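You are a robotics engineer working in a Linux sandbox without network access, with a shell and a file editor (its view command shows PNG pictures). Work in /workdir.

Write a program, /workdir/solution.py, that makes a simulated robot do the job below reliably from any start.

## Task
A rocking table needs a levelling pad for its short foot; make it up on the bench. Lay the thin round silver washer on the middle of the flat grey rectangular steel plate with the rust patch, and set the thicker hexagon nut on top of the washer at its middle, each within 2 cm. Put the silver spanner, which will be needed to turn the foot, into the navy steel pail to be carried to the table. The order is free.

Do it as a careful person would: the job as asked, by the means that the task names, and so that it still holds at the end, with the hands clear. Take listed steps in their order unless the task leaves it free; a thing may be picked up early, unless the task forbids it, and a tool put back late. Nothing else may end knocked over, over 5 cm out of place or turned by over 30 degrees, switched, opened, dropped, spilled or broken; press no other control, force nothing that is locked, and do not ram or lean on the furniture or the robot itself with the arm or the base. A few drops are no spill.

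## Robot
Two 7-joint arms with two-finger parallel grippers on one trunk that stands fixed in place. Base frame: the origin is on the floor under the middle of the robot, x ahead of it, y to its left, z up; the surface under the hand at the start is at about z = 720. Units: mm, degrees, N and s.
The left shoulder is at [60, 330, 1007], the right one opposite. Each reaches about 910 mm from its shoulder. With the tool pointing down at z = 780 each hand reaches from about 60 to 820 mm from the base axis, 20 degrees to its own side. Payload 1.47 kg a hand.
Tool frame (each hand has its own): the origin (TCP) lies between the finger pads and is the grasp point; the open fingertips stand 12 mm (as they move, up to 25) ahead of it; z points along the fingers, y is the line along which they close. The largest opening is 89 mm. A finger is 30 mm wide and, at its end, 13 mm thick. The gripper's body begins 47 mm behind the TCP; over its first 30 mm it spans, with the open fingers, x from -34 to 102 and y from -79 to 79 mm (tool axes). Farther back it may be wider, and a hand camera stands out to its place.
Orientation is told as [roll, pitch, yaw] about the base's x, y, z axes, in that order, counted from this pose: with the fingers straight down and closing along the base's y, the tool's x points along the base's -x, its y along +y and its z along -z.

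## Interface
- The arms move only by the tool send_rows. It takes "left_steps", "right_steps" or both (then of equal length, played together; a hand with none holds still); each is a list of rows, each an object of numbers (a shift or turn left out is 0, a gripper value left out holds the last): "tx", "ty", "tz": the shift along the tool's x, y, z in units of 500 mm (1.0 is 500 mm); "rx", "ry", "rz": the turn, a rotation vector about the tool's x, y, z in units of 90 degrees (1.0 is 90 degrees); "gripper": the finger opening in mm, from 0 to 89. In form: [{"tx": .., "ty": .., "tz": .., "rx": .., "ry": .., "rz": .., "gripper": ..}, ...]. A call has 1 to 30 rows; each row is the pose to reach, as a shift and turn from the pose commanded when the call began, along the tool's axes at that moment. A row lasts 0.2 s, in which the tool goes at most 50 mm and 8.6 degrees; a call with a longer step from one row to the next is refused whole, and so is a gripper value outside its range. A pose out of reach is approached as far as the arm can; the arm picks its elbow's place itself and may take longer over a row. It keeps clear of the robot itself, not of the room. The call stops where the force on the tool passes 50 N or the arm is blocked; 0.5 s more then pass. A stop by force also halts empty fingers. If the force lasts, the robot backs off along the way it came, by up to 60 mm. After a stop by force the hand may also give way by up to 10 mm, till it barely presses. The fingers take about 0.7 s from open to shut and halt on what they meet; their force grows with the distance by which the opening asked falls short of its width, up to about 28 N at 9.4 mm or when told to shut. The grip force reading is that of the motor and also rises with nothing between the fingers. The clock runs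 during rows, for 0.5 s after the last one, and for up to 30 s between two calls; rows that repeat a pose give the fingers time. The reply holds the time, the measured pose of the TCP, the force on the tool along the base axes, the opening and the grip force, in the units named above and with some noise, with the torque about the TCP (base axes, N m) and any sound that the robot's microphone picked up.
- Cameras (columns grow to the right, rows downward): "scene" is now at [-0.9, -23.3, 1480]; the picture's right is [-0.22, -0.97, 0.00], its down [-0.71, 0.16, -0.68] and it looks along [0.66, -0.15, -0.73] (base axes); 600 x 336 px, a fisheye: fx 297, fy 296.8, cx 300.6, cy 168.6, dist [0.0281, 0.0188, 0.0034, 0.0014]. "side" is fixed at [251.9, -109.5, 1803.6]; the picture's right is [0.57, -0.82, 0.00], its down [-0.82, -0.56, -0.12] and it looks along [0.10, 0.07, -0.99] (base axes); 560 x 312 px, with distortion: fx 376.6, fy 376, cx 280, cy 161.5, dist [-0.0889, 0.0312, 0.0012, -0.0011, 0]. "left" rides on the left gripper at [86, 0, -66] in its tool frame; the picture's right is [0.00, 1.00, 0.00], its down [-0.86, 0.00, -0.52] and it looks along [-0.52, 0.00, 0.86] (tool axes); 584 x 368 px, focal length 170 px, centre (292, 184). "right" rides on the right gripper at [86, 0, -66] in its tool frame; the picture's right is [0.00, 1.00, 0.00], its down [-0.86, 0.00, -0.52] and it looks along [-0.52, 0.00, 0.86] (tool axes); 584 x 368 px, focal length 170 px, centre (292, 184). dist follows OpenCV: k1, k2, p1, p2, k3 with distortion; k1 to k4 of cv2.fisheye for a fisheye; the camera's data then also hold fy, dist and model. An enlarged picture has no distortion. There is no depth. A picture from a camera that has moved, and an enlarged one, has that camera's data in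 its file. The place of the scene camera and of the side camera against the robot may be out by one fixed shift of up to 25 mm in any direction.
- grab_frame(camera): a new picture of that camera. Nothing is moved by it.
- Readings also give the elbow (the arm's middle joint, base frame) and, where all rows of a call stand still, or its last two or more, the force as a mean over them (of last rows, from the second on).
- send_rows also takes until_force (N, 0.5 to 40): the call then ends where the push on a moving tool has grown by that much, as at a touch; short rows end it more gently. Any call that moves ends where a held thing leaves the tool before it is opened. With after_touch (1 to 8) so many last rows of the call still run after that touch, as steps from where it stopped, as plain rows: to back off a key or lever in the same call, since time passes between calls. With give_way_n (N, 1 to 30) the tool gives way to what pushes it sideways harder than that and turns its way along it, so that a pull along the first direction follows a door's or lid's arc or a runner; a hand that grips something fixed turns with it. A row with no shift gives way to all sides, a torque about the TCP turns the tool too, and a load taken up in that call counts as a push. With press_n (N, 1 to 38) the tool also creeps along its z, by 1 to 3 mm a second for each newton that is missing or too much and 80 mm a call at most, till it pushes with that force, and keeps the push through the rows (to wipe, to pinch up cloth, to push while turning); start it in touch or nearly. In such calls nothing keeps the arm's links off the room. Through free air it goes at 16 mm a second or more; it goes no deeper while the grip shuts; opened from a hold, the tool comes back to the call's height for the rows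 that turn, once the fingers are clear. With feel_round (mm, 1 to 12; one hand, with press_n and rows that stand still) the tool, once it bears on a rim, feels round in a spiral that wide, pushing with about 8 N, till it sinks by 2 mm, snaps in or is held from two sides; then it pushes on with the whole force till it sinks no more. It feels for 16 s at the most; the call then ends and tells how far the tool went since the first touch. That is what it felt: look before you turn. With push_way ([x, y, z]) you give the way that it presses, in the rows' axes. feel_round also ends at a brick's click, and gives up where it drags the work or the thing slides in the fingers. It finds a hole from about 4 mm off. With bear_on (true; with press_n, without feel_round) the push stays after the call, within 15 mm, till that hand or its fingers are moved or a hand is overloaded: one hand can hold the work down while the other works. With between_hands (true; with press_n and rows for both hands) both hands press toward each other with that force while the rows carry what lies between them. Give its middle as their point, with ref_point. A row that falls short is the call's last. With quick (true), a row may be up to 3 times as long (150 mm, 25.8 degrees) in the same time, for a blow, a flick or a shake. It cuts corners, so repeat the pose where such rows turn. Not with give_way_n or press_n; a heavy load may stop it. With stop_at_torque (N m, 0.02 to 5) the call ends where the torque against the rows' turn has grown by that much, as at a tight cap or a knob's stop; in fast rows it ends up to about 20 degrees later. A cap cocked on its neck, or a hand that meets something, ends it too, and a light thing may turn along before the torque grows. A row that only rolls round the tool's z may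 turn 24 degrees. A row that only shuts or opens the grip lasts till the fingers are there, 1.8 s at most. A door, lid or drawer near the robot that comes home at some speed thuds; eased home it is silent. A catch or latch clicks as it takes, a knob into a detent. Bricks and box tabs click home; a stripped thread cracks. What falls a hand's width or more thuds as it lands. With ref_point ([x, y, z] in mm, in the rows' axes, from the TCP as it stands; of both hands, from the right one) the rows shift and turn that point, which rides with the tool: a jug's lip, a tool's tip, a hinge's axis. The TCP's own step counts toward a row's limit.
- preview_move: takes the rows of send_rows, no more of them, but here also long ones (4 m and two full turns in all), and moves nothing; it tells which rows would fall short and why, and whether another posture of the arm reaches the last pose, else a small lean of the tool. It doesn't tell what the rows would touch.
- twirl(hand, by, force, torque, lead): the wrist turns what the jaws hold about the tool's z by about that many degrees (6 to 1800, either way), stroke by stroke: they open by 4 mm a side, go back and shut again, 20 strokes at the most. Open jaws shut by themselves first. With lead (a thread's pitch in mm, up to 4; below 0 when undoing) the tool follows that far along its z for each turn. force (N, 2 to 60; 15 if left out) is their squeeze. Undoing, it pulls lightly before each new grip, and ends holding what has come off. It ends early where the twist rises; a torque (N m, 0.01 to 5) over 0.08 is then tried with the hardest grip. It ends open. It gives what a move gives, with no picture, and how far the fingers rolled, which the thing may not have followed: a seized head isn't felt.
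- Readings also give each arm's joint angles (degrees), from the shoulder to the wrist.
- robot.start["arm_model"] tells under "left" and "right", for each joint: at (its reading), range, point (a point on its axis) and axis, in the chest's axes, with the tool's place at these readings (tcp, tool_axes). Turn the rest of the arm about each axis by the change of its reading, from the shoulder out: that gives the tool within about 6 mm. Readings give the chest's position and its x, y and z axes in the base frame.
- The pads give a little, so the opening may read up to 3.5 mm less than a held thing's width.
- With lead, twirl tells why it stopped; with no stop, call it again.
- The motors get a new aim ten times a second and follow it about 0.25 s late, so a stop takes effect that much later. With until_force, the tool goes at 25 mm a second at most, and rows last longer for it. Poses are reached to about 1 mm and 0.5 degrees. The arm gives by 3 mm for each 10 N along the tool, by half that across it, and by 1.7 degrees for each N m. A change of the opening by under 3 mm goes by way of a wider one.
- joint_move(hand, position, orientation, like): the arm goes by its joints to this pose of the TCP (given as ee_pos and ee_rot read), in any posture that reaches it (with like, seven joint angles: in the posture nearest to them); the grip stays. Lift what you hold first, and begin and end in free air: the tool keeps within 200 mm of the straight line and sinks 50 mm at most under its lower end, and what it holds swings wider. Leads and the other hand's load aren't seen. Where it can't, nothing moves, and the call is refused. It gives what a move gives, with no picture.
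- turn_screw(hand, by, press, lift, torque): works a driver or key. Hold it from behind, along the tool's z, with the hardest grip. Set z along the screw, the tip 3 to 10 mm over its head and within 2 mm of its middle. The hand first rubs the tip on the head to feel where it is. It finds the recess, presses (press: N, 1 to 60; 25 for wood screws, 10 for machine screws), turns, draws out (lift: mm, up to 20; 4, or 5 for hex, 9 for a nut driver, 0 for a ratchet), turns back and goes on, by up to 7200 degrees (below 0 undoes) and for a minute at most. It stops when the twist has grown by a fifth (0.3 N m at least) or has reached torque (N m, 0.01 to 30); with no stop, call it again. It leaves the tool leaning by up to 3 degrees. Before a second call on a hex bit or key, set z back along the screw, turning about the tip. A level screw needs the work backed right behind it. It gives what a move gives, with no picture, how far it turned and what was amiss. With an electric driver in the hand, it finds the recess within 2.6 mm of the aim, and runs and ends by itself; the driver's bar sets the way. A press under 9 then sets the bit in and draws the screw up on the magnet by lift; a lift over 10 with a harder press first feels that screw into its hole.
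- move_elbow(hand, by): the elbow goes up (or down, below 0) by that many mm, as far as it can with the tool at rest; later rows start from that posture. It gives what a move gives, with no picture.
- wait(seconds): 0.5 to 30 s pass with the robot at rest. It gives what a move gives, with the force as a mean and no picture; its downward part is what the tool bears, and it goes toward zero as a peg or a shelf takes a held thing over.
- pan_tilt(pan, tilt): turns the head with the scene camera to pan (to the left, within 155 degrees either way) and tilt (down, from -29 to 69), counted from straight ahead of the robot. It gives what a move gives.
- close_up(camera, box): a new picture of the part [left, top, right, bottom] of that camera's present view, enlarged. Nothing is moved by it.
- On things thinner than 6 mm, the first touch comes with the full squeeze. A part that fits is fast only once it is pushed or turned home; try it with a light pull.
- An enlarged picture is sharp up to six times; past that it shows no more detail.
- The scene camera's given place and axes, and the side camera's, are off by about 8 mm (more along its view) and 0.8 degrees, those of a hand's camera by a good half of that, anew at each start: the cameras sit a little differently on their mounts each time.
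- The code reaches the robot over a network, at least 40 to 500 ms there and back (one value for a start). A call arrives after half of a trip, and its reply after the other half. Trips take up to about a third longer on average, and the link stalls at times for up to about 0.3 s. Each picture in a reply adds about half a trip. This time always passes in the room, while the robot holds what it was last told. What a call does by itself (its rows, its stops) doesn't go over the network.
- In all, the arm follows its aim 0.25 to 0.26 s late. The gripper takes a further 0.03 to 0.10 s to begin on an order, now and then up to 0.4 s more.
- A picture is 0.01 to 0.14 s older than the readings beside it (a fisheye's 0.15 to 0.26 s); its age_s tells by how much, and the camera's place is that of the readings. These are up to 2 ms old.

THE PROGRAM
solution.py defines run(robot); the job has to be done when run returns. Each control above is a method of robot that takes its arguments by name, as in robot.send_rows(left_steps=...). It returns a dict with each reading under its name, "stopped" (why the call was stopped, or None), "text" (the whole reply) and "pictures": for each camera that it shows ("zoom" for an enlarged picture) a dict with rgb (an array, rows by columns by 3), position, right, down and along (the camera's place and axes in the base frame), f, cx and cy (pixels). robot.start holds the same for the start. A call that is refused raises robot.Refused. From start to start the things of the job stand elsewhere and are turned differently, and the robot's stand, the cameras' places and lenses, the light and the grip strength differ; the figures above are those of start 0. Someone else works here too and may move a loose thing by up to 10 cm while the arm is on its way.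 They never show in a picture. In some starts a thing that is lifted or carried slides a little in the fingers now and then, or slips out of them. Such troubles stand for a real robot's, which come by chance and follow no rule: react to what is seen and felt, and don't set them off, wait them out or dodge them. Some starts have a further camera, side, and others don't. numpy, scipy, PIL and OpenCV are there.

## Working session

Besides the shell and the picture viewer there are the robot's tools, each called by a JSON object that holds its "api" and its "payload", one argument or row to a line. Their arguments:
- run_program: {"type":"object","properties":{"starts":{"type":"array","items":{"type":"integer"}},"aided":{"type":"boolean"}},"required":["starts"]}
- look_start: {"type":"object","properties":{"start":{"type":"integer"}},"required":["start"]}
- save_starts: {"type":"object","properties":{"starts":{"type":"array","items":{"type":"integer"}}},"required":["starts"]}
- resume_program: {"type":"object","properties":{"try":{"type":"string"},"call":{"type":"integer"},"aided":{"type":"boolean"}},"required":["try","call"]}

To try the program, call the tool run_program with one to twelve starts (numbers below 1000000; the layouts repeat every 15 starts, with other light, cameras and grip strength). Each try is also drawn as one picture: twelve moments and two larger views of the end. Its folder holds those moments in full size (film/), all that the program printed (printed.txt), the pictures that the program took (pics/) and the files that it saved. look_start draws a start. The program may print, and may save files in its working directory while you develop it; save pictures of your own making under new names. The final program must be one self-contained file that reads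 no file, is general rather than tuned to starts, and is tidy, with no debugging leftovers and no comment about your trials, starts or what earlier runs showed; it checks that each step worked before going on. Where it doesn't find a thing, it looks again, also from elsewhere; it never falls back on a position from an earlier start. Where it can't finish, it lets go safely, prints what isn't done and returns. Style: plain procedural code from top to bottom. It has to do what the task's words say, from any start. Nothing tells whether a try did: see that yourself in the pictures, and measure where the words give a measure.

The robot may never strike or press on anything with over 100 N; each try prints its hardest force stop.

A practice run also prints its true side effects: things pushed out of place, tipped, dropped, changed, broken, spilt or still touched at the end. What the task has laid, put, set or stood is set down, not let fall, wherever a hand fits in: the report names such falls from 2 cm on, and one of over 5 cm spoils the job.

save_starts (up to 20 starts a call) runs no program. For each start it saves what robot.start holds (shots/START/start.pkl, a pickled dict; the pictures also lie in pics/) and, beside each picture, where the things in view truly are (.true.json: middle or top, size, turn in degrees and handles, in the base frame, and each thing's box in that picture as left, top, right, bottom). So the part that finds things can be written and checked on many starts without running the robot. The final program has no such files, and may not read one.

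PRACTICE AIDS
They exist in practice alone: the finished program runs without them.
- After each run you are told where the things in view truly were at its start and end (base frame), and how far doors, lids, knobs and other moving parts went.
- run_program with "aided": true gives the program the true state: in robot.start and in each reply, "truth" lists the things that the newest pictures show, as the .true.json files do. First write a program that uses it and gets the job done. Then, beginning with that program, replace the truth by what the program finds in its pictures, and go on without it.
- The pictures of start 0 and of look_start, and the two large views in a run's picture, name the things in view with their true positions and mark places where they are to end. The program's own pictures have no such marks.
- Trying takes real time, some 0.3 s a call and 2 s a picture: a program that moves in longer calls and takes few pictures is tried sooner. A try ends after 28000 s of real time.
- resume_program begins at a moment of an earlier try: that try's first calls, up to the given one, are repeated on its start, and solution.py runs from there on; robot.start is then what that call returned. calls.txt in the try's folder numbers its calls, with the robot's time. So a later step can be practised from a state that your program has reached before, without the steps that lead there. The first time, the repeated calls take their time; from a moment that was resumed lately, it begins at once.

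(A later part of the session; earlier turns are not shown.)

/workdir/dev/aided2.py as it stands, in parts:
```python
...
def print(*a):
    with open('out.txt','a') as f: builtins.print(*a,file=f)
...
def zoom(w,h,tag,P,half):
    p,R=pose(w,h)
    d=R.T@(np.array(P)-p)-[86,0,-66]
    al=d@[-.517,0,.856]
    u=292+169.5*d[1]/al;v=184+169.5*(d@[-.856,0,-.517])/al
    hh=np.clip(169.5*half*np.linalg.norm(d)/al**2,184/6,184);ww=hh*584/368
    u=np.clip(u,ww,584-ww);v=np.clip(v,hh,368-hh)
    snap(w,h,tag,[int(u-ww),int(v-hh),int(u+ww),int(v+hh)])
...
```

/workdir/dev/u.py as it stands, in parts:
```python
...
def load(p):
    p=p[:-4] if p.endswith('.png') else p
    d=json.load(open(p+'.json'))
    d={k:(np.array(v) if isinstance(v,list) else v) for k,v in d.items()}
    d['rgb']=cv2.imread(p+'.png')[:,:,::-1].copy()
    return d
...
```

View /workdir/runs/010_start2/film.png

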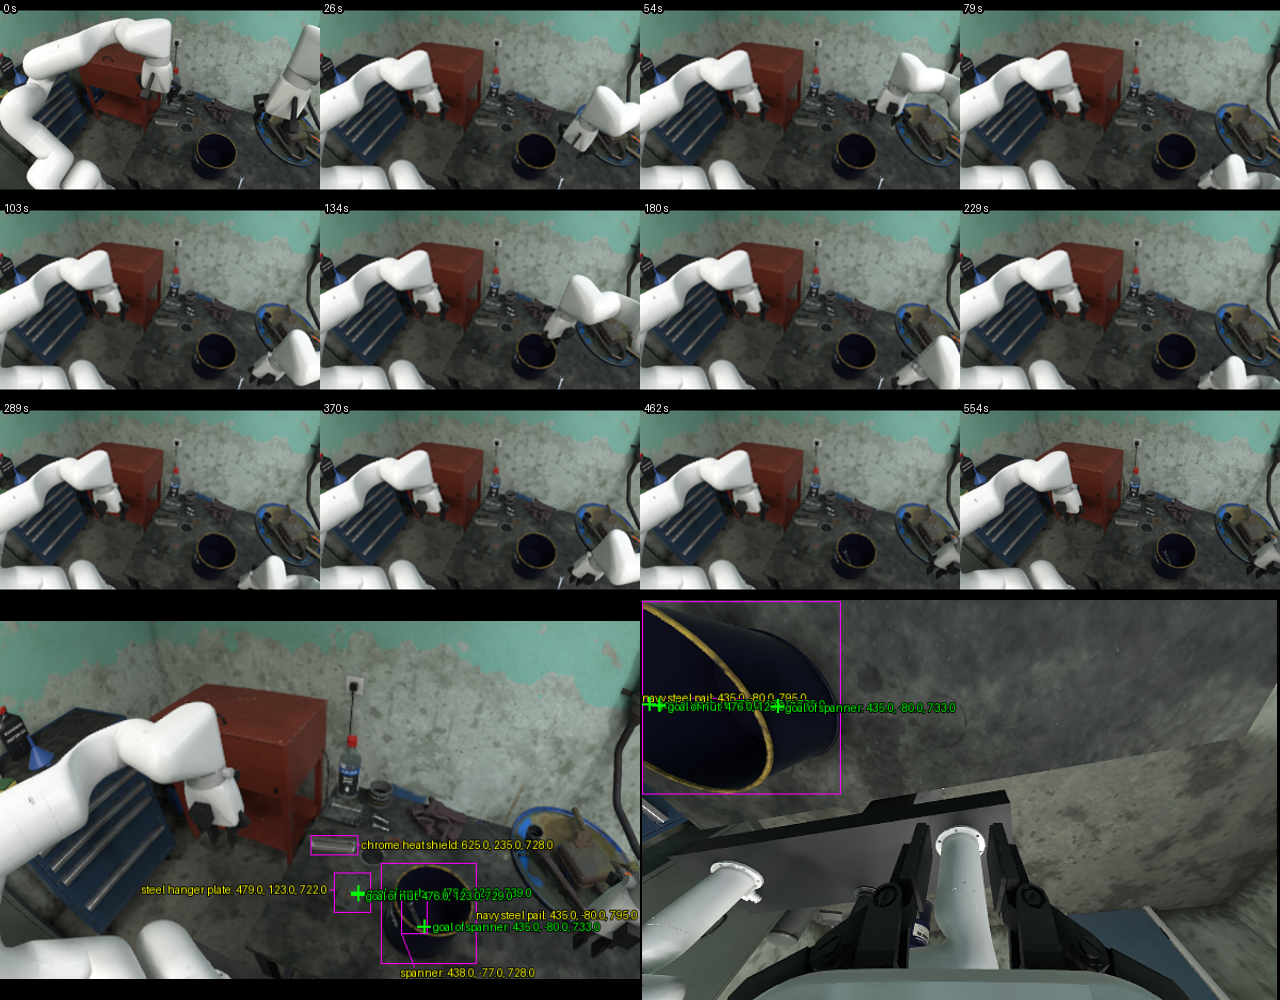

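```bash
cd /workdir && ls runs/010_start2 && head -120 runs/010_start2/calls.txt | cut -c1-200 && ls runs/010_start2/pics | head -80 | tr '\n' ' '
```

```text
calls.txt
film
film.png
pics
printed.txt
solution.py
1 5.2 s send_rows
2 6.8 s send_rows
3 8.4 s send_rows
4 8.7 s close_up
5 11.8 s send_rows
6 12.1 s close_up
7 15.5 s send_rows
8 15.8 s close_up
9 20.4 s send_rows
10 25.6 s send_rows
11 27.3 s send_rows
12 27.6 s close_up
13 30.7 s send_rows
14 31.1 s close_up
15 34.4 s send_rows
16 34.7 s close_up
17 38.1 s send_rows
18 38.5 s close_up
19 39.1 s close_up
20 41.4 s send_rows
21 41.6 s close_up
22 42.3 s close_up
23 45.0 s send_rows
24 45.3 s close_up
25 53.7 s close_up
26 54.6 s close_up
27 55.6 s close_up
28 56.7 s close_up
29 59.0 s close_up
30 60.0 s close_up
31 61.0 s close_up
32 62.0 s close_up
33 64.5 s close_up
34 65.6 s close_up
35 67.8 s close_up
36 68.8 s close_up
37 72.8 s close_up
38 75.9 s send_rows
39 76.2 s close_up
40 78.8 s send_rows
41 79.2 s close_up
42 82.3 s send_rows
43 84.7 s send_rows
44 85.0 s close_up
45 88.6 s send_rows
46 90.3 s send_rows
47 90.7 s close_up
48 93.5 s send_rows
49 93.8 s close_up
50 96.9 s send_rows
51 99.3 s send_rows
52 99.6 s close_up
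53 103.3 s send_rows
54 104.9 s send_rows
55 105.2 s close_up
56 107.8 s send_rows
57 108.1 s close_up
58 111.2 s send_rows
59 113.6 s send_rows
60 113.9 s close_up
61 117.4 s send_rows
62 119.0 s send_rows
63 119.3 s close_up
64 122.0 s send_rows
65 122.2 s close_up
66 125.3 s send_rows
67 127.8 s send_rows
68 128.1 s close_up
69 131.6 s send_rows
70 133.6 s send_rows
71 133.9 s close_up
72 134.4 s close_up
73 137.7 s send_rows
74 138.0 s close_up
75 140.5 s send_rows
76 140.8 s close_up
77 144.0 s send_rows
78 146.4 s send_rows
79 146.7 s close_up
80 150.1 s send_rows
81 151.8 s send_rows
82 152.1 s close_up
83 154.6 s send_rows
84 154.9 s close_up
85 157.9 s send_rows
86 160.5 s send_rows
87 160.8 s close_up
88 164.3 s send_rows
89 165.9 s send_rows
90 166.2 s close_up
91 168.9 s send_rows
92 169.2 s close_up
93 172.1 s send_rows
94 174.5 s send_rows
95 174.9 s close_up
96 178.2 s send_rows
97 179.9 s send_rows
98 180.2 s close_up
99 182.7 s send_rows
100 183.0 s close_up
101 186.1 s send_rows
102 188.4 s send_rows
103 188.7 s close_up
104 192.0 s send_rows
105 194.1 s send_rows
106 194.4 s close_up
107 194.8 s close_up
108 197.7 s send_rows
109 197.9 s close_up
110 200.5 s send_rows
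111 200.9 s close_up
112 203.9 s send_rows
113 206.4 s send_rows
114 206.7 s close_up
115 210.0 s send_rows
116 211.8 s send_rows
117 212.1 s close_up
118 214.6 s send_rows
119 214.9 s close_up
120 217.8 s send_rows
000_left.json 000_left.png 000_right.json 000_right.png 000_scene.json 000_scene.png 000_side.json 000_side.png 005_zoom.json 005_zoom.png 008_zoom.json 008_zoom.png 010_zoom.json 010_zoom.png 016_zoom.json 016_zoom.png 018_zoom.json 018_zoom.png 021_zoom.json 021_zoom.png 024_zoom.json 024_zoom.png 025_zoom.json 025_zoom.png 027_zoom.json 027_zoom.png 028_zoom.json 028_zoom.png 031_zoom.json 031_zoom.png 032_zoom.json 032_zoom.png 034_zoom.json 034_zoom.png 035_zoom.json 035_zoom.png 036_zoom.json 036_zoom.png 037_zoom.json 037_zoom.png 039_zoom.json 039_zoom.png 040_zoom.json 040_zoom.png 041_zoom.json 041_zoom.png 042_zoom.json 042_zoom.png 044_zoom.json 044_zoom.png 045_zoom.json 045_zoom.png 046_zoom.json 046_zoom.png 047_zoom.json 047_zoom.png 050_zoom.json 050_zoom.png 053_zoom.json 053_zoom.png 057_zoom.json 057_zoom.png 061_zoom.json 061_zoom.png 063_zoom.json 063_zoom.png 067_zoom.json 067_zoom.png 071_zoom.json 071_zoom.png 073_zoom.json 073_zoom.png 077_zoom.json 077_zoom.png 081_zoom.json 081_zoom.png 083_zoom.json 083_zoom.png 087_zoom.json 087_zoom.png 
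```

```bash
cd /workdir && cp solution.py dev/main_v1.py && ls runs/010_start2/pics/*zoom.png | sed -n '24,32p' && python3 dev/mont.py 3 view/a.png $(ls runs/010_start2/pics/*zoom.png | sed -n '24,32p'); cat dev/mont.py
```

```text
runs/010_start2/pics/047_zoom.png
runs/010_start2/pics/050_zoom.png
runs/010_start2/pics/053_zoom.png
runs/010_start2/pics/057_zoom.png
runs/010_start2/pics/061_zoom.png
runs/010_start2/pics/063_zoom.png
runs/010_start2/pics/067_zoom.png
runs/010_start2/pics/071_zoom.png
runs/010_start2/pics/073_zoom.png
import sys,cv2,numpy as np
def mont(ims,cols,out,scale=1):
    ims=[cv2.imread(i) if isinstance(i,str) else i for i in ims]
    h=max(i.shape[0] for i in ims);w=max(i.shape[1] for i in ims)
    rows=(len(ims)+cols-1)//cols
    M=np.zeros((rows*h,cols*w,3),np.uint8)
    for k,i in enumerate(ims):
        M[k//cols*h:k//cols*h+i.shape[0],k%cols*w:k%cols*w+i.shape[1]]=i
    if scale!=1: M=cv2.resize(M,None,fx=scale,fy=scale,interpolation=cv2.INTER_CUBIC if scale>1 else cv2.INTER_AREA)
    cv2.imwrite(out,M)
if __name__=='__main__':
    mont(sys.argv[3:],int(sys.argv[1]),sys.argv[2])
```

View /workdir/view/a.png

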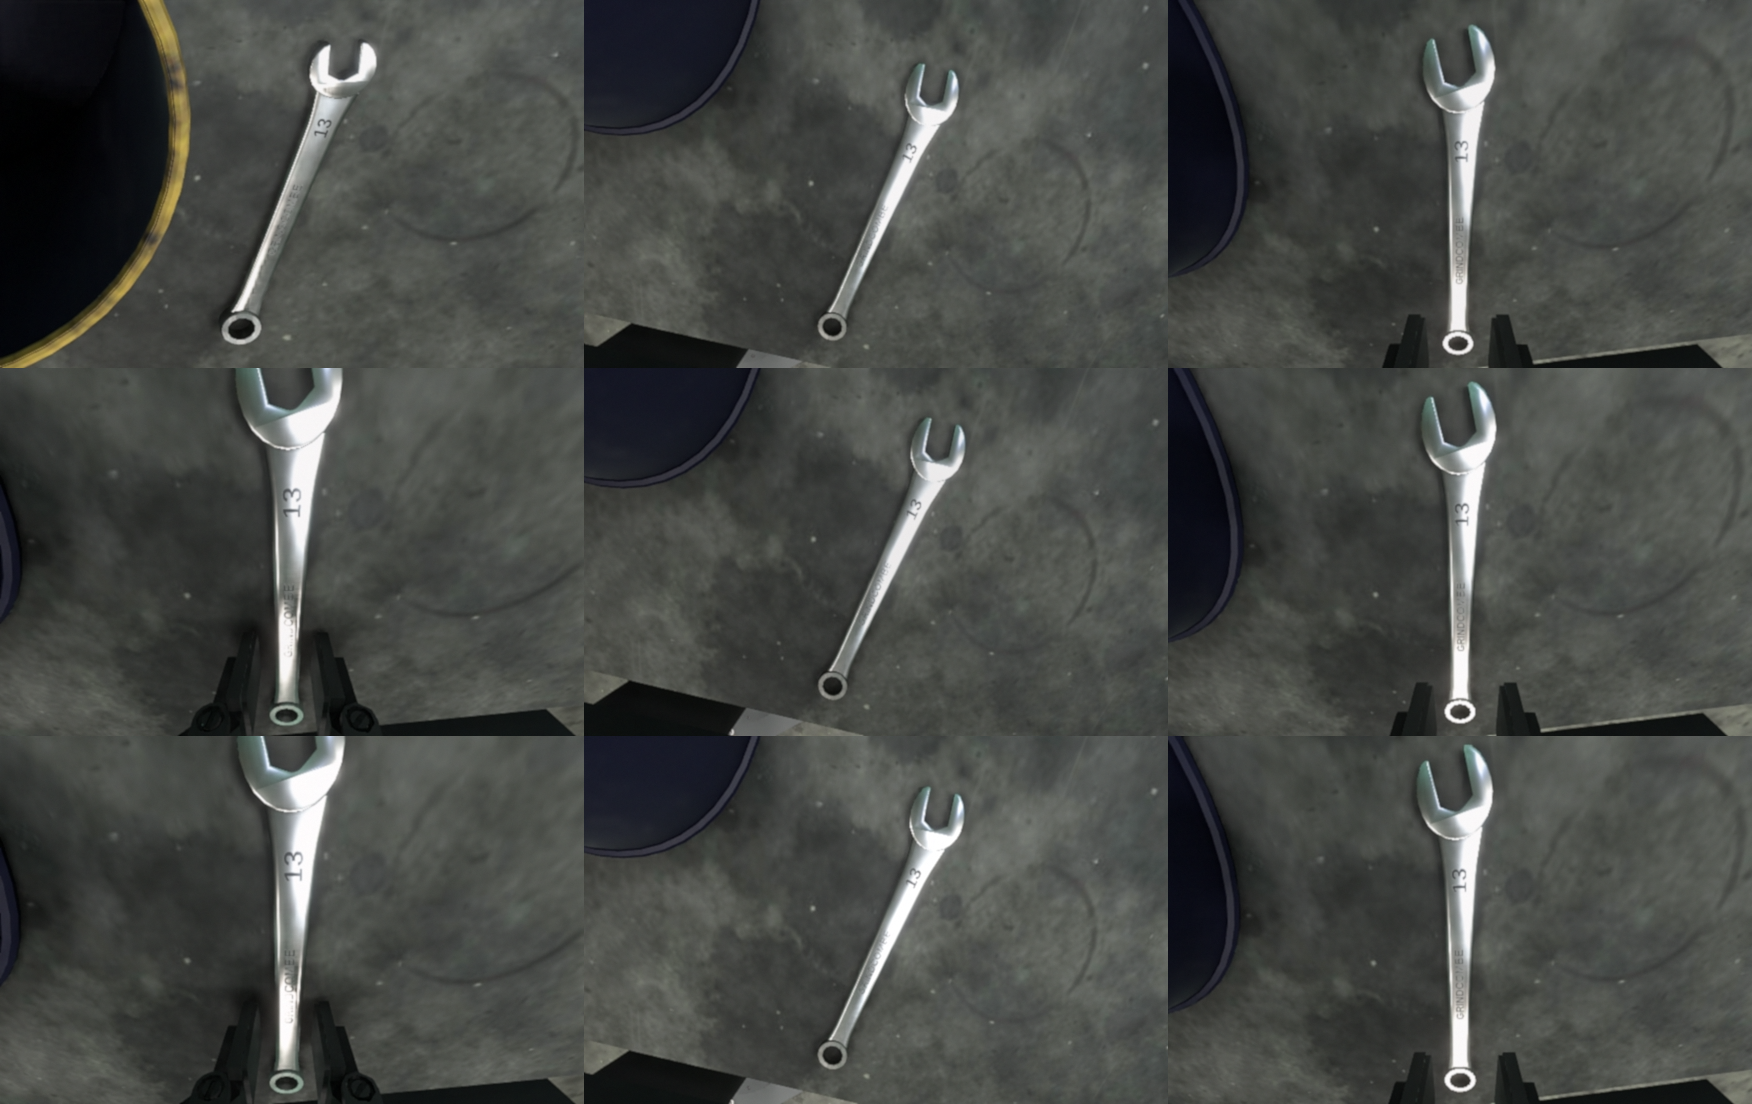

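```bash
cd /workdir && cp solution.py dev/main.py && cat > dev/debug_tail.py <<'EOF'


# ======================= development logging (not part of the final program)
import pickle as _pickle, inspect as _inspect
_L = dict(calls=[], matches=[], npic=0, truth=None, job=None)
class _Proxy:
    def __init__(s, r):
        s._r = r; s.start = r.start; s.Refused = r.Refused
    def __getattr__(s, n):
        f = getattr(s._r, n)
        def g(**k):
            out = f(**k)
            if n == "close_up": _L["npic"] += 1
            if out.get("truth"): _L["truth"] = out["truth"]
            rec = {a: b for a, b in out.items() if a not in ("pictures", "text") and "joint" not in a}
            rec["call"] = n; rec["npic"] = _L["npic"]
            rec["opts"] = {a: (b if not a.endswith("_steps") else (len(b), b[-1])) for a, b in k.items()}
            rec["stack"] = [fr.function for fr in _inspect.stack(0)[1:9] if fr.function in globals()]
            rec["text"] = out.get("text", "")[:600]
            _L["calls"].append(rec)
            return out
        return g
_best_match = best_match
def best_match(view, name, xy, radius, z):
    r = _best_match(view, name, xy, radius, z)
    _L["matches"].append(dict(view={k: v for k, v in view.items() if k != "rgb"}, npic=_L["npic"], name=name, xy=np.array(xy), radius=radius, z=z,
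                              result=r, truth=_L["truth"], ncall=len(_L["calls"]),
                              stack=[fr.function for fr in _inspect.stack(0)[1:9] if fr.function in globals()]))
    return r
_fit_mount = fit_mount
def fit_mount(pictures, middle):
    r = _fit_mount(pictures, middle); _L.setdefault("mounts", []).append(r); return r
_run = run
def run(robot):
    try:
        _run(_Proxy(robot))
    finally:
        _pickle.dump(_L, open("debug.pkl", "wb"))
EOF
cat > dev/mk.sh <<'EOF'
#!/bin/sh
cd /workdir
if [ "$1" = debug ]; then cat dev/main.py dev/debug_tail.py > solution.py; else cp dev/main.py solution.py; fi
python3 -m pyflakes solution.py 2>/dev/null; python3 -c "import ast;ast.parse(open('/workdir/solution.py').read())"; wc -l solution.py
EOF
chmod +x dev/mk.sh; dev/mk.sh debug
```

```text
833 solution.py
```

{"api": "run_program", "payload": {
  "starts": [3,4,5,6,7,8,9,10,11,12,13,14],
  "aided": true
}}

```text
start 3: the program ran to its end; ended at 263 s after 144 calls; force stops 0; side effects: none; picture: runs/011_start3/film.png
truly, at the start (base frame, mm): washer middle [370.0, 352.0, 721.0], turned -54.0 degrees; steel hanger plate middle [437.0, 166.0, 722.0], turned -70.0 degrees; nut middle [322.0, 180.0, 724.0], turned -14.0 degrees; spanner middle [268.0, -28.0, 724.0], turned 137.0 degrees; navy steel pail middle [467.0, -165.0, 795.0], turned 2.0 degrees; chrome heat shield middle [625.0, 285.0, 728.0], turned -76.0 degrees
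truly, at the end (base frame, mm): washer middle [437.0, 166.0, 726.0], turned -53.0 degrees; steel hanger plate middle [437.0, 166.0, 722.0], turned -70.0 degrees; nut middle [438.0, 165.0, 732.0], turned -14.0 degrees; spanner middle [468.0, -163.0, 728.0], turned 23.0 degrees; navy steel pail middle [467.0, -165.0, 795.0], turned 2.0 degrees; chrome heat shield middle [625.0, 285.0, 728.0], turned -76.0 degrees
At 185 s: the fingers did not get hold of the washer
The washer is 0 mm off the plate's middle, the nut 1 mm off the washer's.
The spanner is in the pail.
The pad is made up.

start 4: the program ran to its end; ended at 770 s after 363 calls; force stops 0; side effects: none; picture: runs/011_start4/film.png
truly, at the start (base frame, mm): washer middle [435.0, 169.0, 721.0], turned 175.0 degrees; steel hanger plate middle [539.0, 84.0, 722.0], turned 21.0 degrees; nut middle [336.0, 71.0, 724.0], turned 77.0 degrees; spanner middle [384.0, -310.0, 724.0], turned -99.0 degrees; navy steel pail middle [545.0, -163.0, 795.0], turned 80.0 degrees
truly, at the end (base frame, mm): washer middle [538.0, 83.0, 726.0], turned 175.0 degrees; steel hanger plate middle [539.0, 84.0, 722.0], turned 21.0 degrees; nut middle [538.0, 83.0, 732.0], turned 78.0 degrees; spanner middle [388.0, -309.0, 724.0], turned -95.0 degrees; navy steel pail middle [545.0, -163.0, 795.0], turned 80.0 degrees
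At 128 s: the spanner has slid too far for the hand to fit into the pail
At 178 s: the spanner has slid too far for the hand to fit into the pail
At 283 s: the spanner has slid too far for the hand to fit into the pail
At 374 s: the spanner does not stay in view
At 451 s: the spanner does not stay in view
At 526 s: the spanner does not stay in view
At 579 s: the spanner has slid too far for the hand to fit into the pail
At 669 s: the spanner does not stay in view
The washer is 1 mm off the plate's middle, the nut 0 mm off the washer's.
Not done: the spanner is not in the pail.
The pad is made up.

start 5: the program ran to its end; ended at 201 s after 114 calls; force stops 0; side effects: none; picture: runs/011_start5/film.png
truly, at the start (base frame, mm): washer middle [412.0, 233.0, 721.0], turned 16.0 degrees; steel hanger plate middle [466.0, 84.0, 722.0], turned -19.0 degrees; nut middle [306.0, 116.0, 724.0], turned -172.0 degrees; spanner middle [355.0, -145.0, 724.0], turned -56.0 degrees; navy steel pail middle [602.0, -156.0, 795.0], turned -20.0 degrees
truly, at the end (base frame, mm): washer middle [467.0, 83.0, 726.0], turned 16.0 degrees; steel hanger plate middle [466.0, 84.0, 722.0], turned -19.0 degrees; nut middle [468.0, 80.0, 732.0], turned -173.0 degrees; spanner middle [605.0, -155.0, 728.0], turned 19.0 degrees; navy steel pail middle [602.0, -156.0, 795.0], turned -20.0 degrees
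The washer is 1 mm off the plate's middle, the nut 3 mm off the washer's.
The spanner is in the pail.
The pad is made up.

start 6: the program ran to its end; ended at 183 s after 119 calls; force stops 0; side effects: maroon rag on the floor; navy pail was pushed out of place; maroon rag was pushed out of place; picture: runs/011_start6/film.png
truly, at the start (base frame, mm): washer middle [356.0, 198.0, 721.0], turned 72.0 degrees; steel hanger plate middle [410.0, 126.0, 722.0], turned 6.0 degrees; nut middle [306.0, 32.0, 724.0], turned 53.0 degrees; spanner middle [305.0, -196.0, 724.0], turned 178.0 degrees; navy steel pail middle [602.0, -133.0, 795.0], turned -145.0 degrees
truly, at the end (base frame, mm): washer middle [356.0, 198.0, 721.0], turned 72.0 degrees; steel hanger plate middle [410.0, 126.0, 722.0], turned 6.0 degrees; nut middle [306.0, 32.0, 724.0], turned 53.0 degrees; spanner middle [303.0, -196.0, 724.0], turned 179.0 degrees; navy steel pail middle [768.0, -88.0, 795.0], turned -151.0 degrees; chrome heat shield middle [625.0, 285.0, 728.0], turned -76.0 degrees
At 72 s: the spanner has slid too far for the hand to fit into the pail
At 116 s: the pail has gone
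At 165 s: row 1 steps farther than a row can; nothing moved
At 166 s: the right hand fell short of its aim
At 167 s: the right hand fell short of its aim
At 168 s: the right hand fell short of its aim
At 169 s: the right hand fell short of its aim
At 170 s: the right hand fell short of its aim
At 171 s: the right hand fell short of its aim
At 172 s: the right hand fell short of its aim
At 173 s: the right hand fell short of its aim
At 174 s: the right hand fell short of its aim
At 175 s: the right hand fell short of its aim
At 176 s: the right hand fell short of its aim
At 177 s: the right hand fell short of its aim
At 178 s: the right hand fell short of its aim
At 179 s: the right hand fell short of its aim
At 180 s: the right hand fell short of its aim
At 181 s: the right hand fell short of its aim
At 182 s: the right hand fell short of its aim
At 183 s: the right hand fell short of its aim
Not done: the spanner is not in the pail.
Not done: washer and nut are not stacked on the plate.

start 7: the program ran to its end; ended at 200 s after 109 calls; force stops 0; side effects: none; picture: runs/011_start7/film.png
truly, at the start (base frame, mm): washer middle [334.0, 109.0, 721.0], turned 126.0 degrees; steel hanger plate middle [389.0, -17.0, 722.0], turned -97.0 degrees; nut middle [233.0, 56.0, 724.0], turned 122.0 degrees; spanner middle [298.0, -208.0, 724.0], turned 57.0 degrees; navy steel pail middle [616.0, -76.0, 795.0], turned 87.0 degrees; exhaust paint lid middle [625.0, 105.0, 722.0], turned -90.0 degrees; chrome heat shield middle [625.0, 235.0, 728.0], turned -76.0 degrees
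truly, at the end (base frame, mm): washer middle [389.0, -17.0, 726.0], turned 126.0 degrees; steel hanger plate middle [389.0, -17.0, 722.0], turned -97.0 degrees; nut middle [389.0, -16.0, 732.0], turned 122.0 degrees; spanner middle [615.0, -75.0, 728.0], turned 25.0 degrees; navy steel pail middle [616.0, -76.0, 795.0], turned 87.0 degrees; chrome heat shield middle [625.0, 235.0, 728.0], turned -76.0 degrees
The washer is 0 mm off the plate's middle, the nut 1 mm off the washer's.
The spanner is in the pail.
The pad is made up.

start 8: the program ran to its end; ended at 378 s after 229 calls; force stops 0; side effects: none; picture: runs/011_start8/film.png
truly, at the start (base frame, mm): washer middle [397.0, 240.0, 721.0], turned -24.0 degrees; steel hanger plate middle [471.0, 35.0, 722.0], turned 50.0 degrees; nut middle [258.0, 90.0, 724.0], turned 105.0 degrees; spanner middle [296.0, -140.0, 724.0], turned 150.0 degrees; navy steel pail middle [644.0, -184.0, 795.0], turned -84.0 degrees
truly, at the end (base frame, mm): washer middle [473.0, 34.0, 726.0], turned -24.0 degrees; steel hanger plate middle [471.0, 35.0, 722.0], turned 50.0 degrees; nut middle [473.0, 33.0, 732.0], turned 105.0 degrees; spanner middle [638.0, -188.0, 728.0], turned -166.0 degrees; navy steel pail middle [638.0, -186.0, 795.0], turned -83.0 degrees; chrome heat shield middle [625.0, 235.0, 728.0], turned -76.0 degrees
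At 93 s: the spanner has slid too far for the hand to fit into the pail
At 135 s: the spanner has slid too far for the hand to fit into the pail
At 191 s: the spanner has slid too far for the hand to fit into the pail
At 232 s: the spanner has slid too far for the hand to fit into the pail
The washer is 2 mm off the plate's middle, the nut 1 mm off the washer's.
The spanner is in the pail.
The pad is made up.

start 9: the program ran to its end; ended at 189 s after 124 calls; force stops 0; side effects: none; picture: runs/011_start9/film.png
truly, at the start (base frame, mm): washer middle [376.0, 130.0, 721.0], turned -64.0 degrees; steel hanger plate middle [530.0, 105.0, 722.0], turned -115.0 degrees; nut middle [345.0, 59.0, 724.0], turned 111.0 degrees; spanner middle [418.0, -26.0, 724.0], turned 169.0 degrees; navy steel pail middle [694.0, -97.0, 795.0], turned -91.0 degrees; chrome heat shield middle [675.0, 235.0, 728.0], turned -76.0 degrees
truly, at the end (base frame, mm): washer middle [530.0, 106.0, 726.0], turned -64.0 degrees; steel hanger plate middle [530.0, 105.0, 722.0], turned -115.0 degrees; nut middle [531.0, 107.0, 732.0], turned 111.0 degrees; spanner middle [699.0, -97.0, 728.0], turned -159.0 degrees; navy steel pail middle [694.0, -97.0, 795.0], turned -91.0 degrees
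The washer is 2 mm off the plate's middle, the nut 1 mm off the washer's.
The spanner is in the pail.
The pad is made up.

start 10: the program ran to its end; ended at 1185 s after 648 calls; force stops 0; side effects: spanner was dropped, not set down; spanner was let fall 12 cm into its place; picture: runs/011_start10/film.png
truly, at the start (base frame, mm): washer middle [425.0, 214.0, 721.0], turned -136.0 degrees; steel hanger plate middle [559.0, 117.0, 722.0], turned 74.0 degrees; nut middle [390.0, 188.0, 724.0], turned 35.0 degrees; spanner middle [327.0, -167.0, 724.0], turned 157.0 degrees; navy steel pail middle [680.0, -208.0, 795.0], turned -101.0 degrees
truly, at the end (base frame, mm): washer middle [425.0, 214.0, 721.0], turned -136.0 degrees; steel hanger plate middle [559.0, 117.0, 722.0], turned 74.0 degrees; nut middle [390.0, 188.0, 724.0], turned 35.0 degrees; spanner middle [636.0, -390.0, 732.0], turned -72.0 degrees; navy steel pail middle [680.0, -208.0, 795.0], turned -101.0 degrees
At 95 s: the right hand stopped in row 11 (right hand): the held thing left the tool; the commanded pose is now the measured one
At 138 s: the right hand stopped in row 9 (right hand): the held thing left the tool; the commanded pose is now the measured one
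At 415 s: the spanner is nowhere to be seen
At 707 s: the spanner is nowhere to be seen
At 999 s: the spanner is nowhere to be seen
At 1172 s: row 1 steps farther than a row can; nothing moved
At 1173 s: the left hand fell short of its aim
At 1174 s: the left hand fell short of its aim
At 1175 s: the left hand fell short of its aim
At 1176 s: the left hand fell short of its aim
At 1176 s: the left hand fell short of its aim
At 1177 s: the left hand fell short of its aim
At 1178 s: the left hand fell short of its aim
At 1179 s: the left hand fell short of its aim
At 1180 s: the left hand fell short of its aim
At 1181 s: the left hand fell short of its aim
At 1182 s: the left hand fell short of its aim
At 1183 s: the left hand fell short of its aim
At 1184 s: the left hand fell short of its aim
At 1184 s: the left hand fell short of its aim
At 1185 s: the left hand fell short of its aim
Not done: the spanner is not in the pail.
Not done: washer and nut are not stacked on the plate.

start 11: the program ran to its end; ended at 754 s after 388 calls; force stops 0; side effects: none; picture: runs/011_start11/film.png
truly, at the start (base frame, mm): washer middle [264.0, 133.0, 721.0], turned 104.0 degrees; steel hanger plate middle [418.0, 63.0, 722.0], turned -36.0 degrees; nut middle [225.0, 6.0, 724.0], turned 102.0 degrees; spanner middle [276.0, -291.0, 724.0], turned 93.0 degrees; navy steel pail middle [473.0, -181.0, 795.0], turned 83.0 degrees
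truly, at the end (base frame, mm): washer middle [418.0, 63.0, 726.0], turned 103.0 degrees; steel hanger plate middle [418.0, 63.0, 722.0], turned -36.0 degrees; nut middle [418.0, 63.0, 732.0], turned 102.0 degrees; spanner middle [476.0, -180.0, 728.0], turned 21.0 degrees; navy steel pail middle [473.0, -181.0, 795.0], turned 83.0 degrees; chrome heat shield middle [625.0, 235.0, 728.0], turned -76.0 degrees
At 233 s: the spanner does not stay in view
At 311 s: the spanner does not stay in view
At 545 s: the nut does not stay in view
At 606 s: the nut does not stay in view
At 667 s: the nut does not stay in view
The washer is 1 mm off the plate's middle, the nut 0 mm off the washer's.
The spanner is in the pail.
The pad is made up.

start 12: the program ran to its end; ended at 177 s after 105 calls; force stops 0; side effects: none; picture: runs/011_start12/film.png
truly, at the start (base frame, mm): washer middle [348.0, 286.0, 721.0], turned 132.0 degrees; steel hanger plate middle [479.0, 117.0, 722.0], turned -179.0 degrees; nut middle [285.0, 132.0, 724.0], turned -87.0 degrees; spanner middle [298.0, -204.0, 724.0], turned 70.0 degrees; navy steel pail middle [511.0, -173.0, 795.0], turned -155.0 degrees
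truly, at the end (base frame, mm): washer middle [479.0, 117.0, 726.0], turned 132.0 degrees; steel hanger plate middle [479.0, 117.0, 722.0], turned -179.0 degrees; nut middle [480.0, 117.0, 732.0], turned -87.0 degrees; spanner middle [513.0, -172.0, 728.0], turned 20.0 degrees; navy steel pail middle [511.0, -173.0, 795.0], turned -155.0 degrees; chrome heat shield middle [625.0, 235.0, 728.0], turned -76.0 degrees
The washer is 1 mm off the plate's middle, the nut 1 mm off the washer's.
The spanner is in the pail.
The pad is made up.

start 13: the program ran to its end; ended at 224 s after 121 calls; force stops 0; side effects: none; picture: runs/011_start13/film.png
truly, at the start (base frame, mm): washer middle [326.0, 254.0, 721.0], turned -126.0 degrees; steel hanger plate middle [415.0, 203.0, 722.0], turned 101.0 degrees; nut middle [263.0, 72.0, 724.0], turned 10.0 degrees; spanner middle [325.0, -40.0, 724.0], turned 108.0 degrees; navy steel pail middle [623.0, -205.0, 795.0], turned -7.0 degrees
truly, at the end (base frame, mm): washer middle [414.0, 203.0, 726.0], turned -126.0 degrees; steel hanger plate middle [415.0, 203.0, 722.0], turned 101.0 degrees; nut middle [415.0, 203.0, 732.0], turned 9.0 degrees; spanner middle [623.0, -205.0, 728.0], turned 13.0 degrees; navy steel pail middle [623.0, -205.0, 795.0], turned -7.0 degrees; chrome heat shield middle [625.0, 235.0, 728.0], turned -76.0 degrees
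The washer is 1 mm off the plate's middle, the nut 1 mm off the washer's.
The spanner is in the pail.
The pad is made up.

start 14: the program ran to its end; ended at 245 s after 151 calls; force stops 0; side effects: none; picture: runs/011_start14/film.png
truly, at the start (base frame, mm): washer middle [324.0, 125.0, 721.0], turned -83.0 degrees; steel hanger plate middle [468.0, 63.0, 722.0], turned 85.0 degrees; nut middle [271.0, 47.0, 724.0], turned -64.0 degrees; spanner middle [291.0, -168.0, 724.0], turned 137.0 degrees; navy steel pail middle [521.0, -148.0, 795.0], turned -43.0 degrees
truly, at the end (base frame, mm): washer middle [465.0, 64.0, 726.0], turned -86.0 degrees; steel hanger plate middle [468.0, 63.0, 722.0], turned 85.0 degrees; nut middle [466.0, 63.0, 732.0], turned -43.0 degrees; spanner middle [521.0, -148.0, 728.0], turned -157.0 degrees; navy steel pail middle [517.0, -149.0, 795.0], turned -44.0 degrees; chrome heat shield middle [625.0, 235.0, 728.0], turned -76.0 degrees
At 82 s: the spanner has slid too far for the hand to fit into the pail
The washer is 3 mm off the plate's middle, the nut 1 mm off the washer's.
The spanner is in the pail.
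The pad is made up.
```

```bash
cd /workdir && cat > dev/tr.py <<'EOF'
import pickle,sys,glob,os,numpy as np
def loadrun(d):
    L=pickle.load(open(d+'/debug.pkl','rb'))
    F=[f for f in sorted(glob.glob(d+'/pics/*zoom.png'),key=lambda f:int(os.path.basename(f).split('_')[0]))]
    L['files']=F
    return L
NM={'washer':'washer','washer rim':'washer','nut':'nut','nut hole':'nut','plate':'steel hanger plate','spanner':'spanner','pail':'navy steel pail'}
def tru(T,name):
    for t in T or []:
        if t['name']==NM.get(name,NM.get(name.split()[0])): return t
if __name__=='__main__':
    d=sys.argv[1];t0=float(sys.argv[2]);t1=float(sys.argv[3]);L=loadrun(d)
    M={}
    for m in L['matches']: M.setdefault(m['ncall'],[]).append(m)
    for i,c in enumerate(L['calls']):
        if not t0<=c['time']<=t1: continue
        if c['call']=='close_up':
            s=''
            for m in M.get(i+1,[]):
                sc,p,a=m['result'];t=tru(m['truth'],m['name'])
                s+=f" [{m['name']} {sc:.2f} @{p.round(1)} {a:.0f}"+(f" true {np.round(t['centre'],1)} {t['yaw']:.0f}" if t else '')+']'
            print(i+1,f"{c['time']:.1f} pic {os.path.basename(L['files'][c['npic']-1])[:-9]}",'<'.join(c['stack'][2:5]),s)
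        else:
            h='left' if ('left_steps' in c['opts'] or c['opts'].get('hand')=='left') else 'right'
            print(i+1,f"{c['time']:.1f} {h[0]}",np.round(c[h+'_ee_pos']).astype(int),np.round(c[h+'_ee_rot']).astype(int),'w',c[h+'_width'],'f',c[h+'_finger_force'],'F',np.round(c[h+'_contact_force']).astype(int),'<'.join(c['stack'][2:5]),(c['stopped'] or '')[:70])
EOF
python3 dev/tr.py runs/011_start6 45 168
```

```text
Traceback (most recent call last):
  File "/workdir/dev/tr.py", line 16, in <module>
    if not t0<=c['time']<=t1: continue
               ~^^^^^^^^
KeyError: 'time'
```

View /workdir/runs/011_start6/film.png

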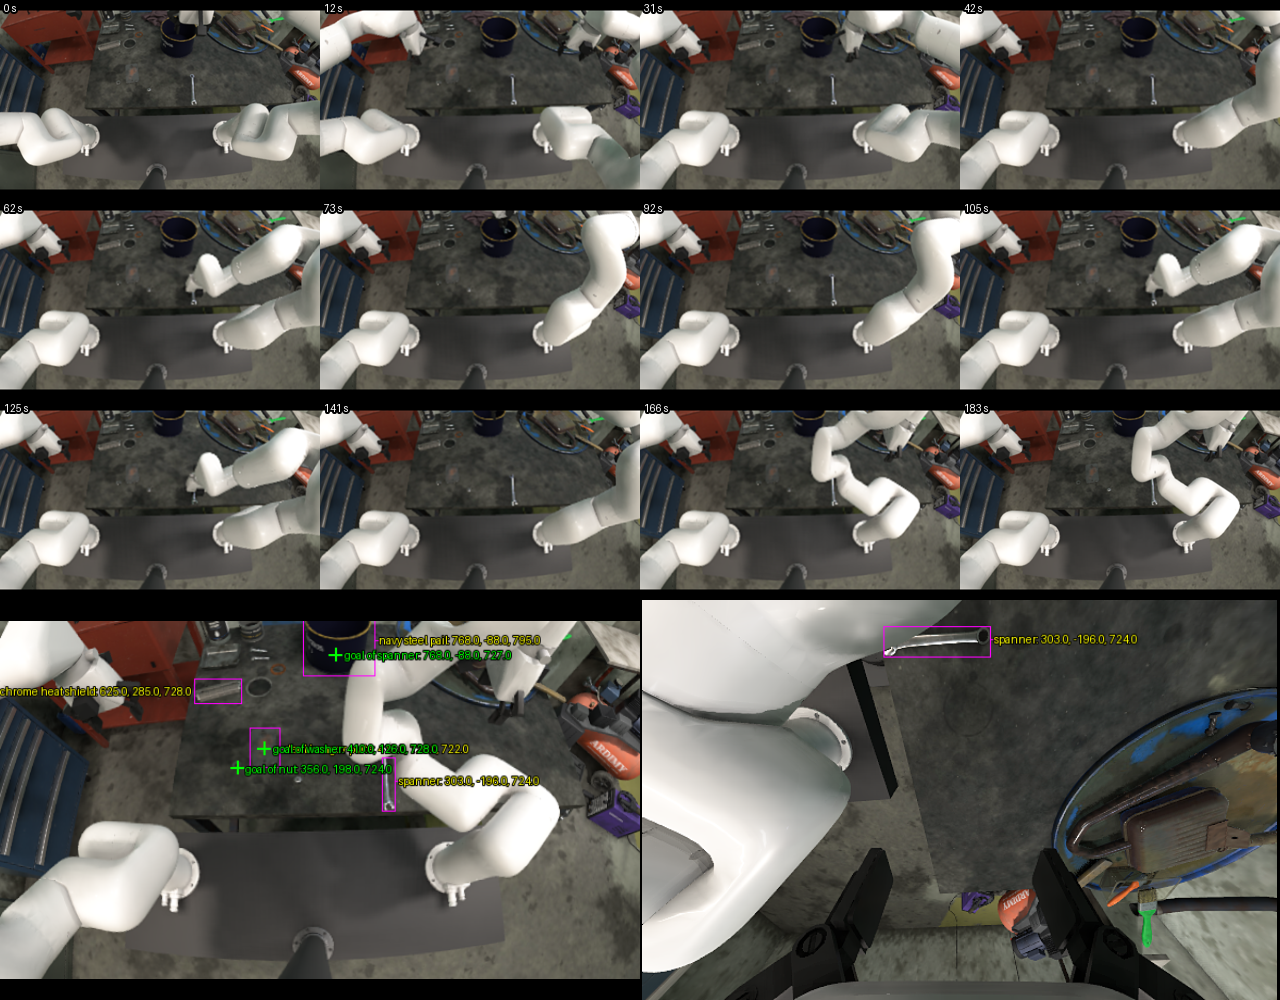

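```bash
cd /workdir && sed -i "s/        if not t0<=c\['time'\]<=t1: continue/        now=c.get('time',now);c['time']=now\n        if not t0<=c['time']<=t1: continue/; s/^    M={}/    M={};now=0/" dev/tr.py && python3 dev/tr.py runs/011_start6 50 168
```

```text
26 52.7 r [ 263 -215  932] [   0    0 -151] w 35.5 f 0.1 F [-1  0  0] move<fly<look_down 
27 52.7 pic 035 look<track<find  [spanner 0.88 @[ 305.1 -195.5] 178 true [ 305. -196.  724.] 178]
28 55.8 r [ 272 -195  794] [  0   0 177] w 28.5 f 0.0 F [0 0 0] move<go_low<reach_round 
29 55.8 pic 038 look<track<reach_round  [spanner 0.86 @[ 304.9 -195.8] 178 true [ 305. -196.  724.] 178]
30 59.0 r [ 274 -194  758] [  0   0 177] w 28.5 f 0.0 F [ 0 -1  0] feel_down<reach_round<pick 
31 61.5 r [ 275 -194  745] [  0   0 177] w 28.5 f 0.1 F [0 0 0] feel_down<reach_round<pick stopped in row 8 (right hand): the force on the tool changed by as muc
32 61.5 pic 042 look<track<reach_round  [spanner 0.83 @[ 305.  -195.7] 178 true [ 305. -196.  724.] 178]
33 65.7 r [ 275 -194  745] [  0   0 177] w 15.3 f 27.7 F [-1  0  4] stow_spanner<work_on_spanner<attempt 
34 67.4 r [ 274 -195  795] [  0   0 177] w 15.3 f 27.5 F [-1  0 -1] move<pick<stow_spanner 
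35 69.8 r [ 273 -194  934] [  0   0 177] w 15.3 f 27.8 F [ 0  0 -1] move<rise<fly 
36 72.3 r [ 574 -142  936] [   0    0 -160] w 15.3 f 27.8 F [-1  0 -1] move<fly<stow_spanner 
37 72.3 pic 048 look<measure_load<stow_spanner  [spanner 0.34 @[ 617.4 -125.6] 20 true [ 602. -133.  914.] -159]
38 75.9 r [ 277 -197  936] [  0   0 178] w 15.3 f 27.7 F [ 0  0 -2] move<fly<recover 
39 78.2 r [ 274 -194  797] [  0   0 178] w 15.3 f 27.5 F [0 0 0] move<recover<attempt 
40 80.7 r [ 277 -192  756] [  0   0 178] w 15.3 f 27.9 F [ 0  0 -1] feel_down<recover<attempt 
41 83.1 r [ 276 -194  746] [  0   0 178] w 15.3 f 28.2 F [1 0 1] feel_down<recover<attempt stopped in row 8 (right hand): the force on the tool changed by as muc
42 84.6 r [ 276 -194  746] [  0   0 178] w 26.8 f 0.1 F [1 0 0] recover<attempt<run 
43 86.2 r [ 276 -194  770] [  0   0 178] w 26.8 f 0.0 F [0 1 0] move<let_go<recover 
44 88.7 r [ 275 -195  934] [  0   0 178] w 26.8 f 0.0 F [0 0 0] move<rise<recover 
45 91.4 r [ 560 -150 1012] [   0    0 -160] w 35.7 f 0.0 F [0 1 0] move<fly<look_down 
46 91.4 pic 061 look<track<find  [pail 0.84 @[ 602.  -132.5] 0 true [ 602. -133.  795.] -145]
47 91.4 pic 062 look<spanner_is_stowed<work_on_spanner  [spanner 0.09 @[ 570.  -159.8] 133 true [ 305. -196.  724.] 178]
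48 96.0 r [ 267 -214  933] [   0    0 -151] w 35.7 f 0.1 F [-1  0  0] move<fly<look_down 
49 96.0 pic 064 look<track<find  [spanner 0.88 @[ 306.  -195.3] 178 true [ 305. -196.  724.] 178]
50 99.6 r [ 276 -195  794] [  0   0 178] w 27.5 f 0.1 F [ 0 -1  0] move<go_low<reach_round 
51 99.6 pic 067 look<track<reach_round  [spanner 0.86 @[ 305.5 -195.6] 178 true [ 305. -196.  724.] 178]
52 102.7 r [ 272 -195  756] [  0   0 178] w 27.5 f 0.1 F [0 1 0] feel_down<reach_round<pick 
53 105.0 r [ 275 -194  745] [  0   0 178] w 27.5 f 0.0 F [ 0  0 -1] feel_down<reach_round<pick stopped in row 8 (right hand): the force on the tool changed by as muc
54 105.0 pic 071 look<track<reach_round  [spanner 0.82 @[ 305.6 -195.9] 178 true [ 305. -196.  724.] 178]
55 109.1 r [ 275 -194  745] [  0   0 178] w 15.6 f 16.6 F [ 1 -1  0] stow_spanner<work_on_spanner<attempt 
56 111.4 r [ 273 -194  796] [  0   0 178] w 15.6 f 28.2 F [0 0 0] move<pick<stow_spanner 
57 113.7 r [ 274 -196  936] [  0   0 178] w 15.6 f 28.1 F [ 0  1 -2] move<rise<fly 
58 116.3 r [ 571 -140  935] [   0    0 -160] w 15.6 f 27.6 F [-2 -1 -1] move<fly<stow_spanner 
59 116.3 pic 077 look<measure_load<stow_spanner  [spanner 0.29 @[ 585.5 -144.6] 217 true [ 598. -132.  899.] -160]
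60 116.3 pic 078 look<track<stow_spanner  [pail 0.03 @[ 612.2 -153. ] 0 true [768. -88. 795.] -151]
61 116.3 pic 080 stow_spanner<work_on_spanner<attempt 
62 120.8 r [ 276 -196  934] [  0   0 178] w 15.6 f 27.5 F [ 2  1 -1] move<fly<recover 
63 122.9 r [ 276 -194  796] [  0   0 178] w 15.6 f 27.1 F [-1  0 -1] move<recover<attempt 
64 125.2 r [ 273 -194  756] [  0   0 178] w 15.6 f 28.0 F [ 0  0 -1] feel_down<recover<attempt 
65 127.6 r [ 273 -194  746] [  0   0 178] w 15.2 f 27.9 F [-1  1  0] feel_down<recover<attempt stopped in row 8 (right hand): the force on the tool changed by as muc
66 129.1 r [ 274 -194  746] [  0   0 178] w 25.5 f 0.0 F [0 0 0] recover<attempt<run 
67 130.7 r [ 273 -194  771] [  0   0 178] w 25.5 f 0.0 F [1 0 0] move<let_go<recover 
68 133.2 r [ 273 -192  934] [  0   0 178] w 25.5 f 0.1 F [0 0 0] move<rise<recover 
69 135.9 r [ 563 -148 1010] [   0    0 -160] w 35.5 f 0.0 F [ 0  0 -1] move<fly<look_down 
70 135.9 pic 091 look<track<find  [pail 0.07 @[ 586. -145.] 0 true [768. -88. 795.] -151]
71 135.9 pic 092 find<spanner_is_stowed<work_on_spanner 
72 138.2 r [ 477 -132 1048] [   0    0 -180] w 89.0 f 0.1 F [0 0 0] move<fly<search 
73 138.2 pic 094 find<spanner_is_stowed<work_on_spanner 
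74 138.2 pic 095 find<spanner_is_stowed<work_on_spanner 
75 138.2 pic 096 find<spanner_is_stowed<work_on_spanner 
76 138.2 pic 097 find<spanner_is_stowed<work_on_spanner 
77 138.2 pic 098 find<spanner_is_stowed<work_on_spanner 
78 138.2 pic 099 find<spanner_is_stowed<work_on_spanner 
79 138.2 pic 101 find<spanner_is_stowed<work_on_spanner 
80 144.0 r [ 318 -381 1021] [  0   0 169] w 89.0 f 0.0 F [1 0 0] move<park<fly 
81 146.5 l [ 479  129 1053] [  0   0 180] w 88.8 f 0.0 F [-1  0 -1] move<fly<search 
82 146.5 pic 104 find<spanner_is_stowed<work_on_spanner 
83 146.5 pic 105 find<spanner_is_stowed<work_on_spanner 
84 146.5 pic 106 find<spanner_is_stowed<work_on_spanner 
85 146.5 pic 107 find<spanner_is_stowed<work_on_spanner 
86 146.5 pic 108 find<spanner_is_stowed<work_on_spanner 
87 146.5 pic 110 find<spanner_is_stowed<work_on_spanner 
88 146.5 pic 111 find<spanner_is_stowed<work_on_spanner 
89 152.1 l [ 321  380 1017] [   0    0 -169] w 88.8 f 0.1 F [0 0 0] move<park<fly 
90 157.2 r [ 341 -332 1049] [0 0 7] w 89.0 f 0.2 F [-1  0  0] move<fly<search 
91 158.1 r [ 339 -330 1050] [0 0 0] w 89.0 f 0.0 F [0 0 0] move<fly<search 
92 158.1 pic 116 find<spanner_is_stowed<work_on_spanner 
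93 158.1 pic 117 look<track<scan  [pail 0.36 @[770. -88.] 0 true [768. -88. 795.] -151]
94 158.1 pic 118 find<spanner_is_stowed<work_on_spanner 
95 158.1 pic 119 find<spanner_is_stowed<work_on_spanner 
96 158.1 pic 120 find<spanner_is_stowed<work_on_spanner 
97 158.1 pic 121 find<spanner_is_stowed<work_on_spanner 
98 158.1 pic 122 find<spanner_is_stowed<work_on_spanner 
99 158.1 pic 123 find<spanner_is_stowed<work_on_spanner 
100 165.1 r [ 331 -354 1034] [  0   0 -95] w 89.0 f 0.0 F [-1  0  0] move<park<fly 
101 166.3 r [ 331 -354 1034] [  0   0 -95] w 89.0 f 0.0 F [0 0 0] move<fly<search 
102 167.3 r [ 331 -354 1034] [  0   0 -95] w 89.0 f 0.1 F [0 0 0] move<fly<search 
```

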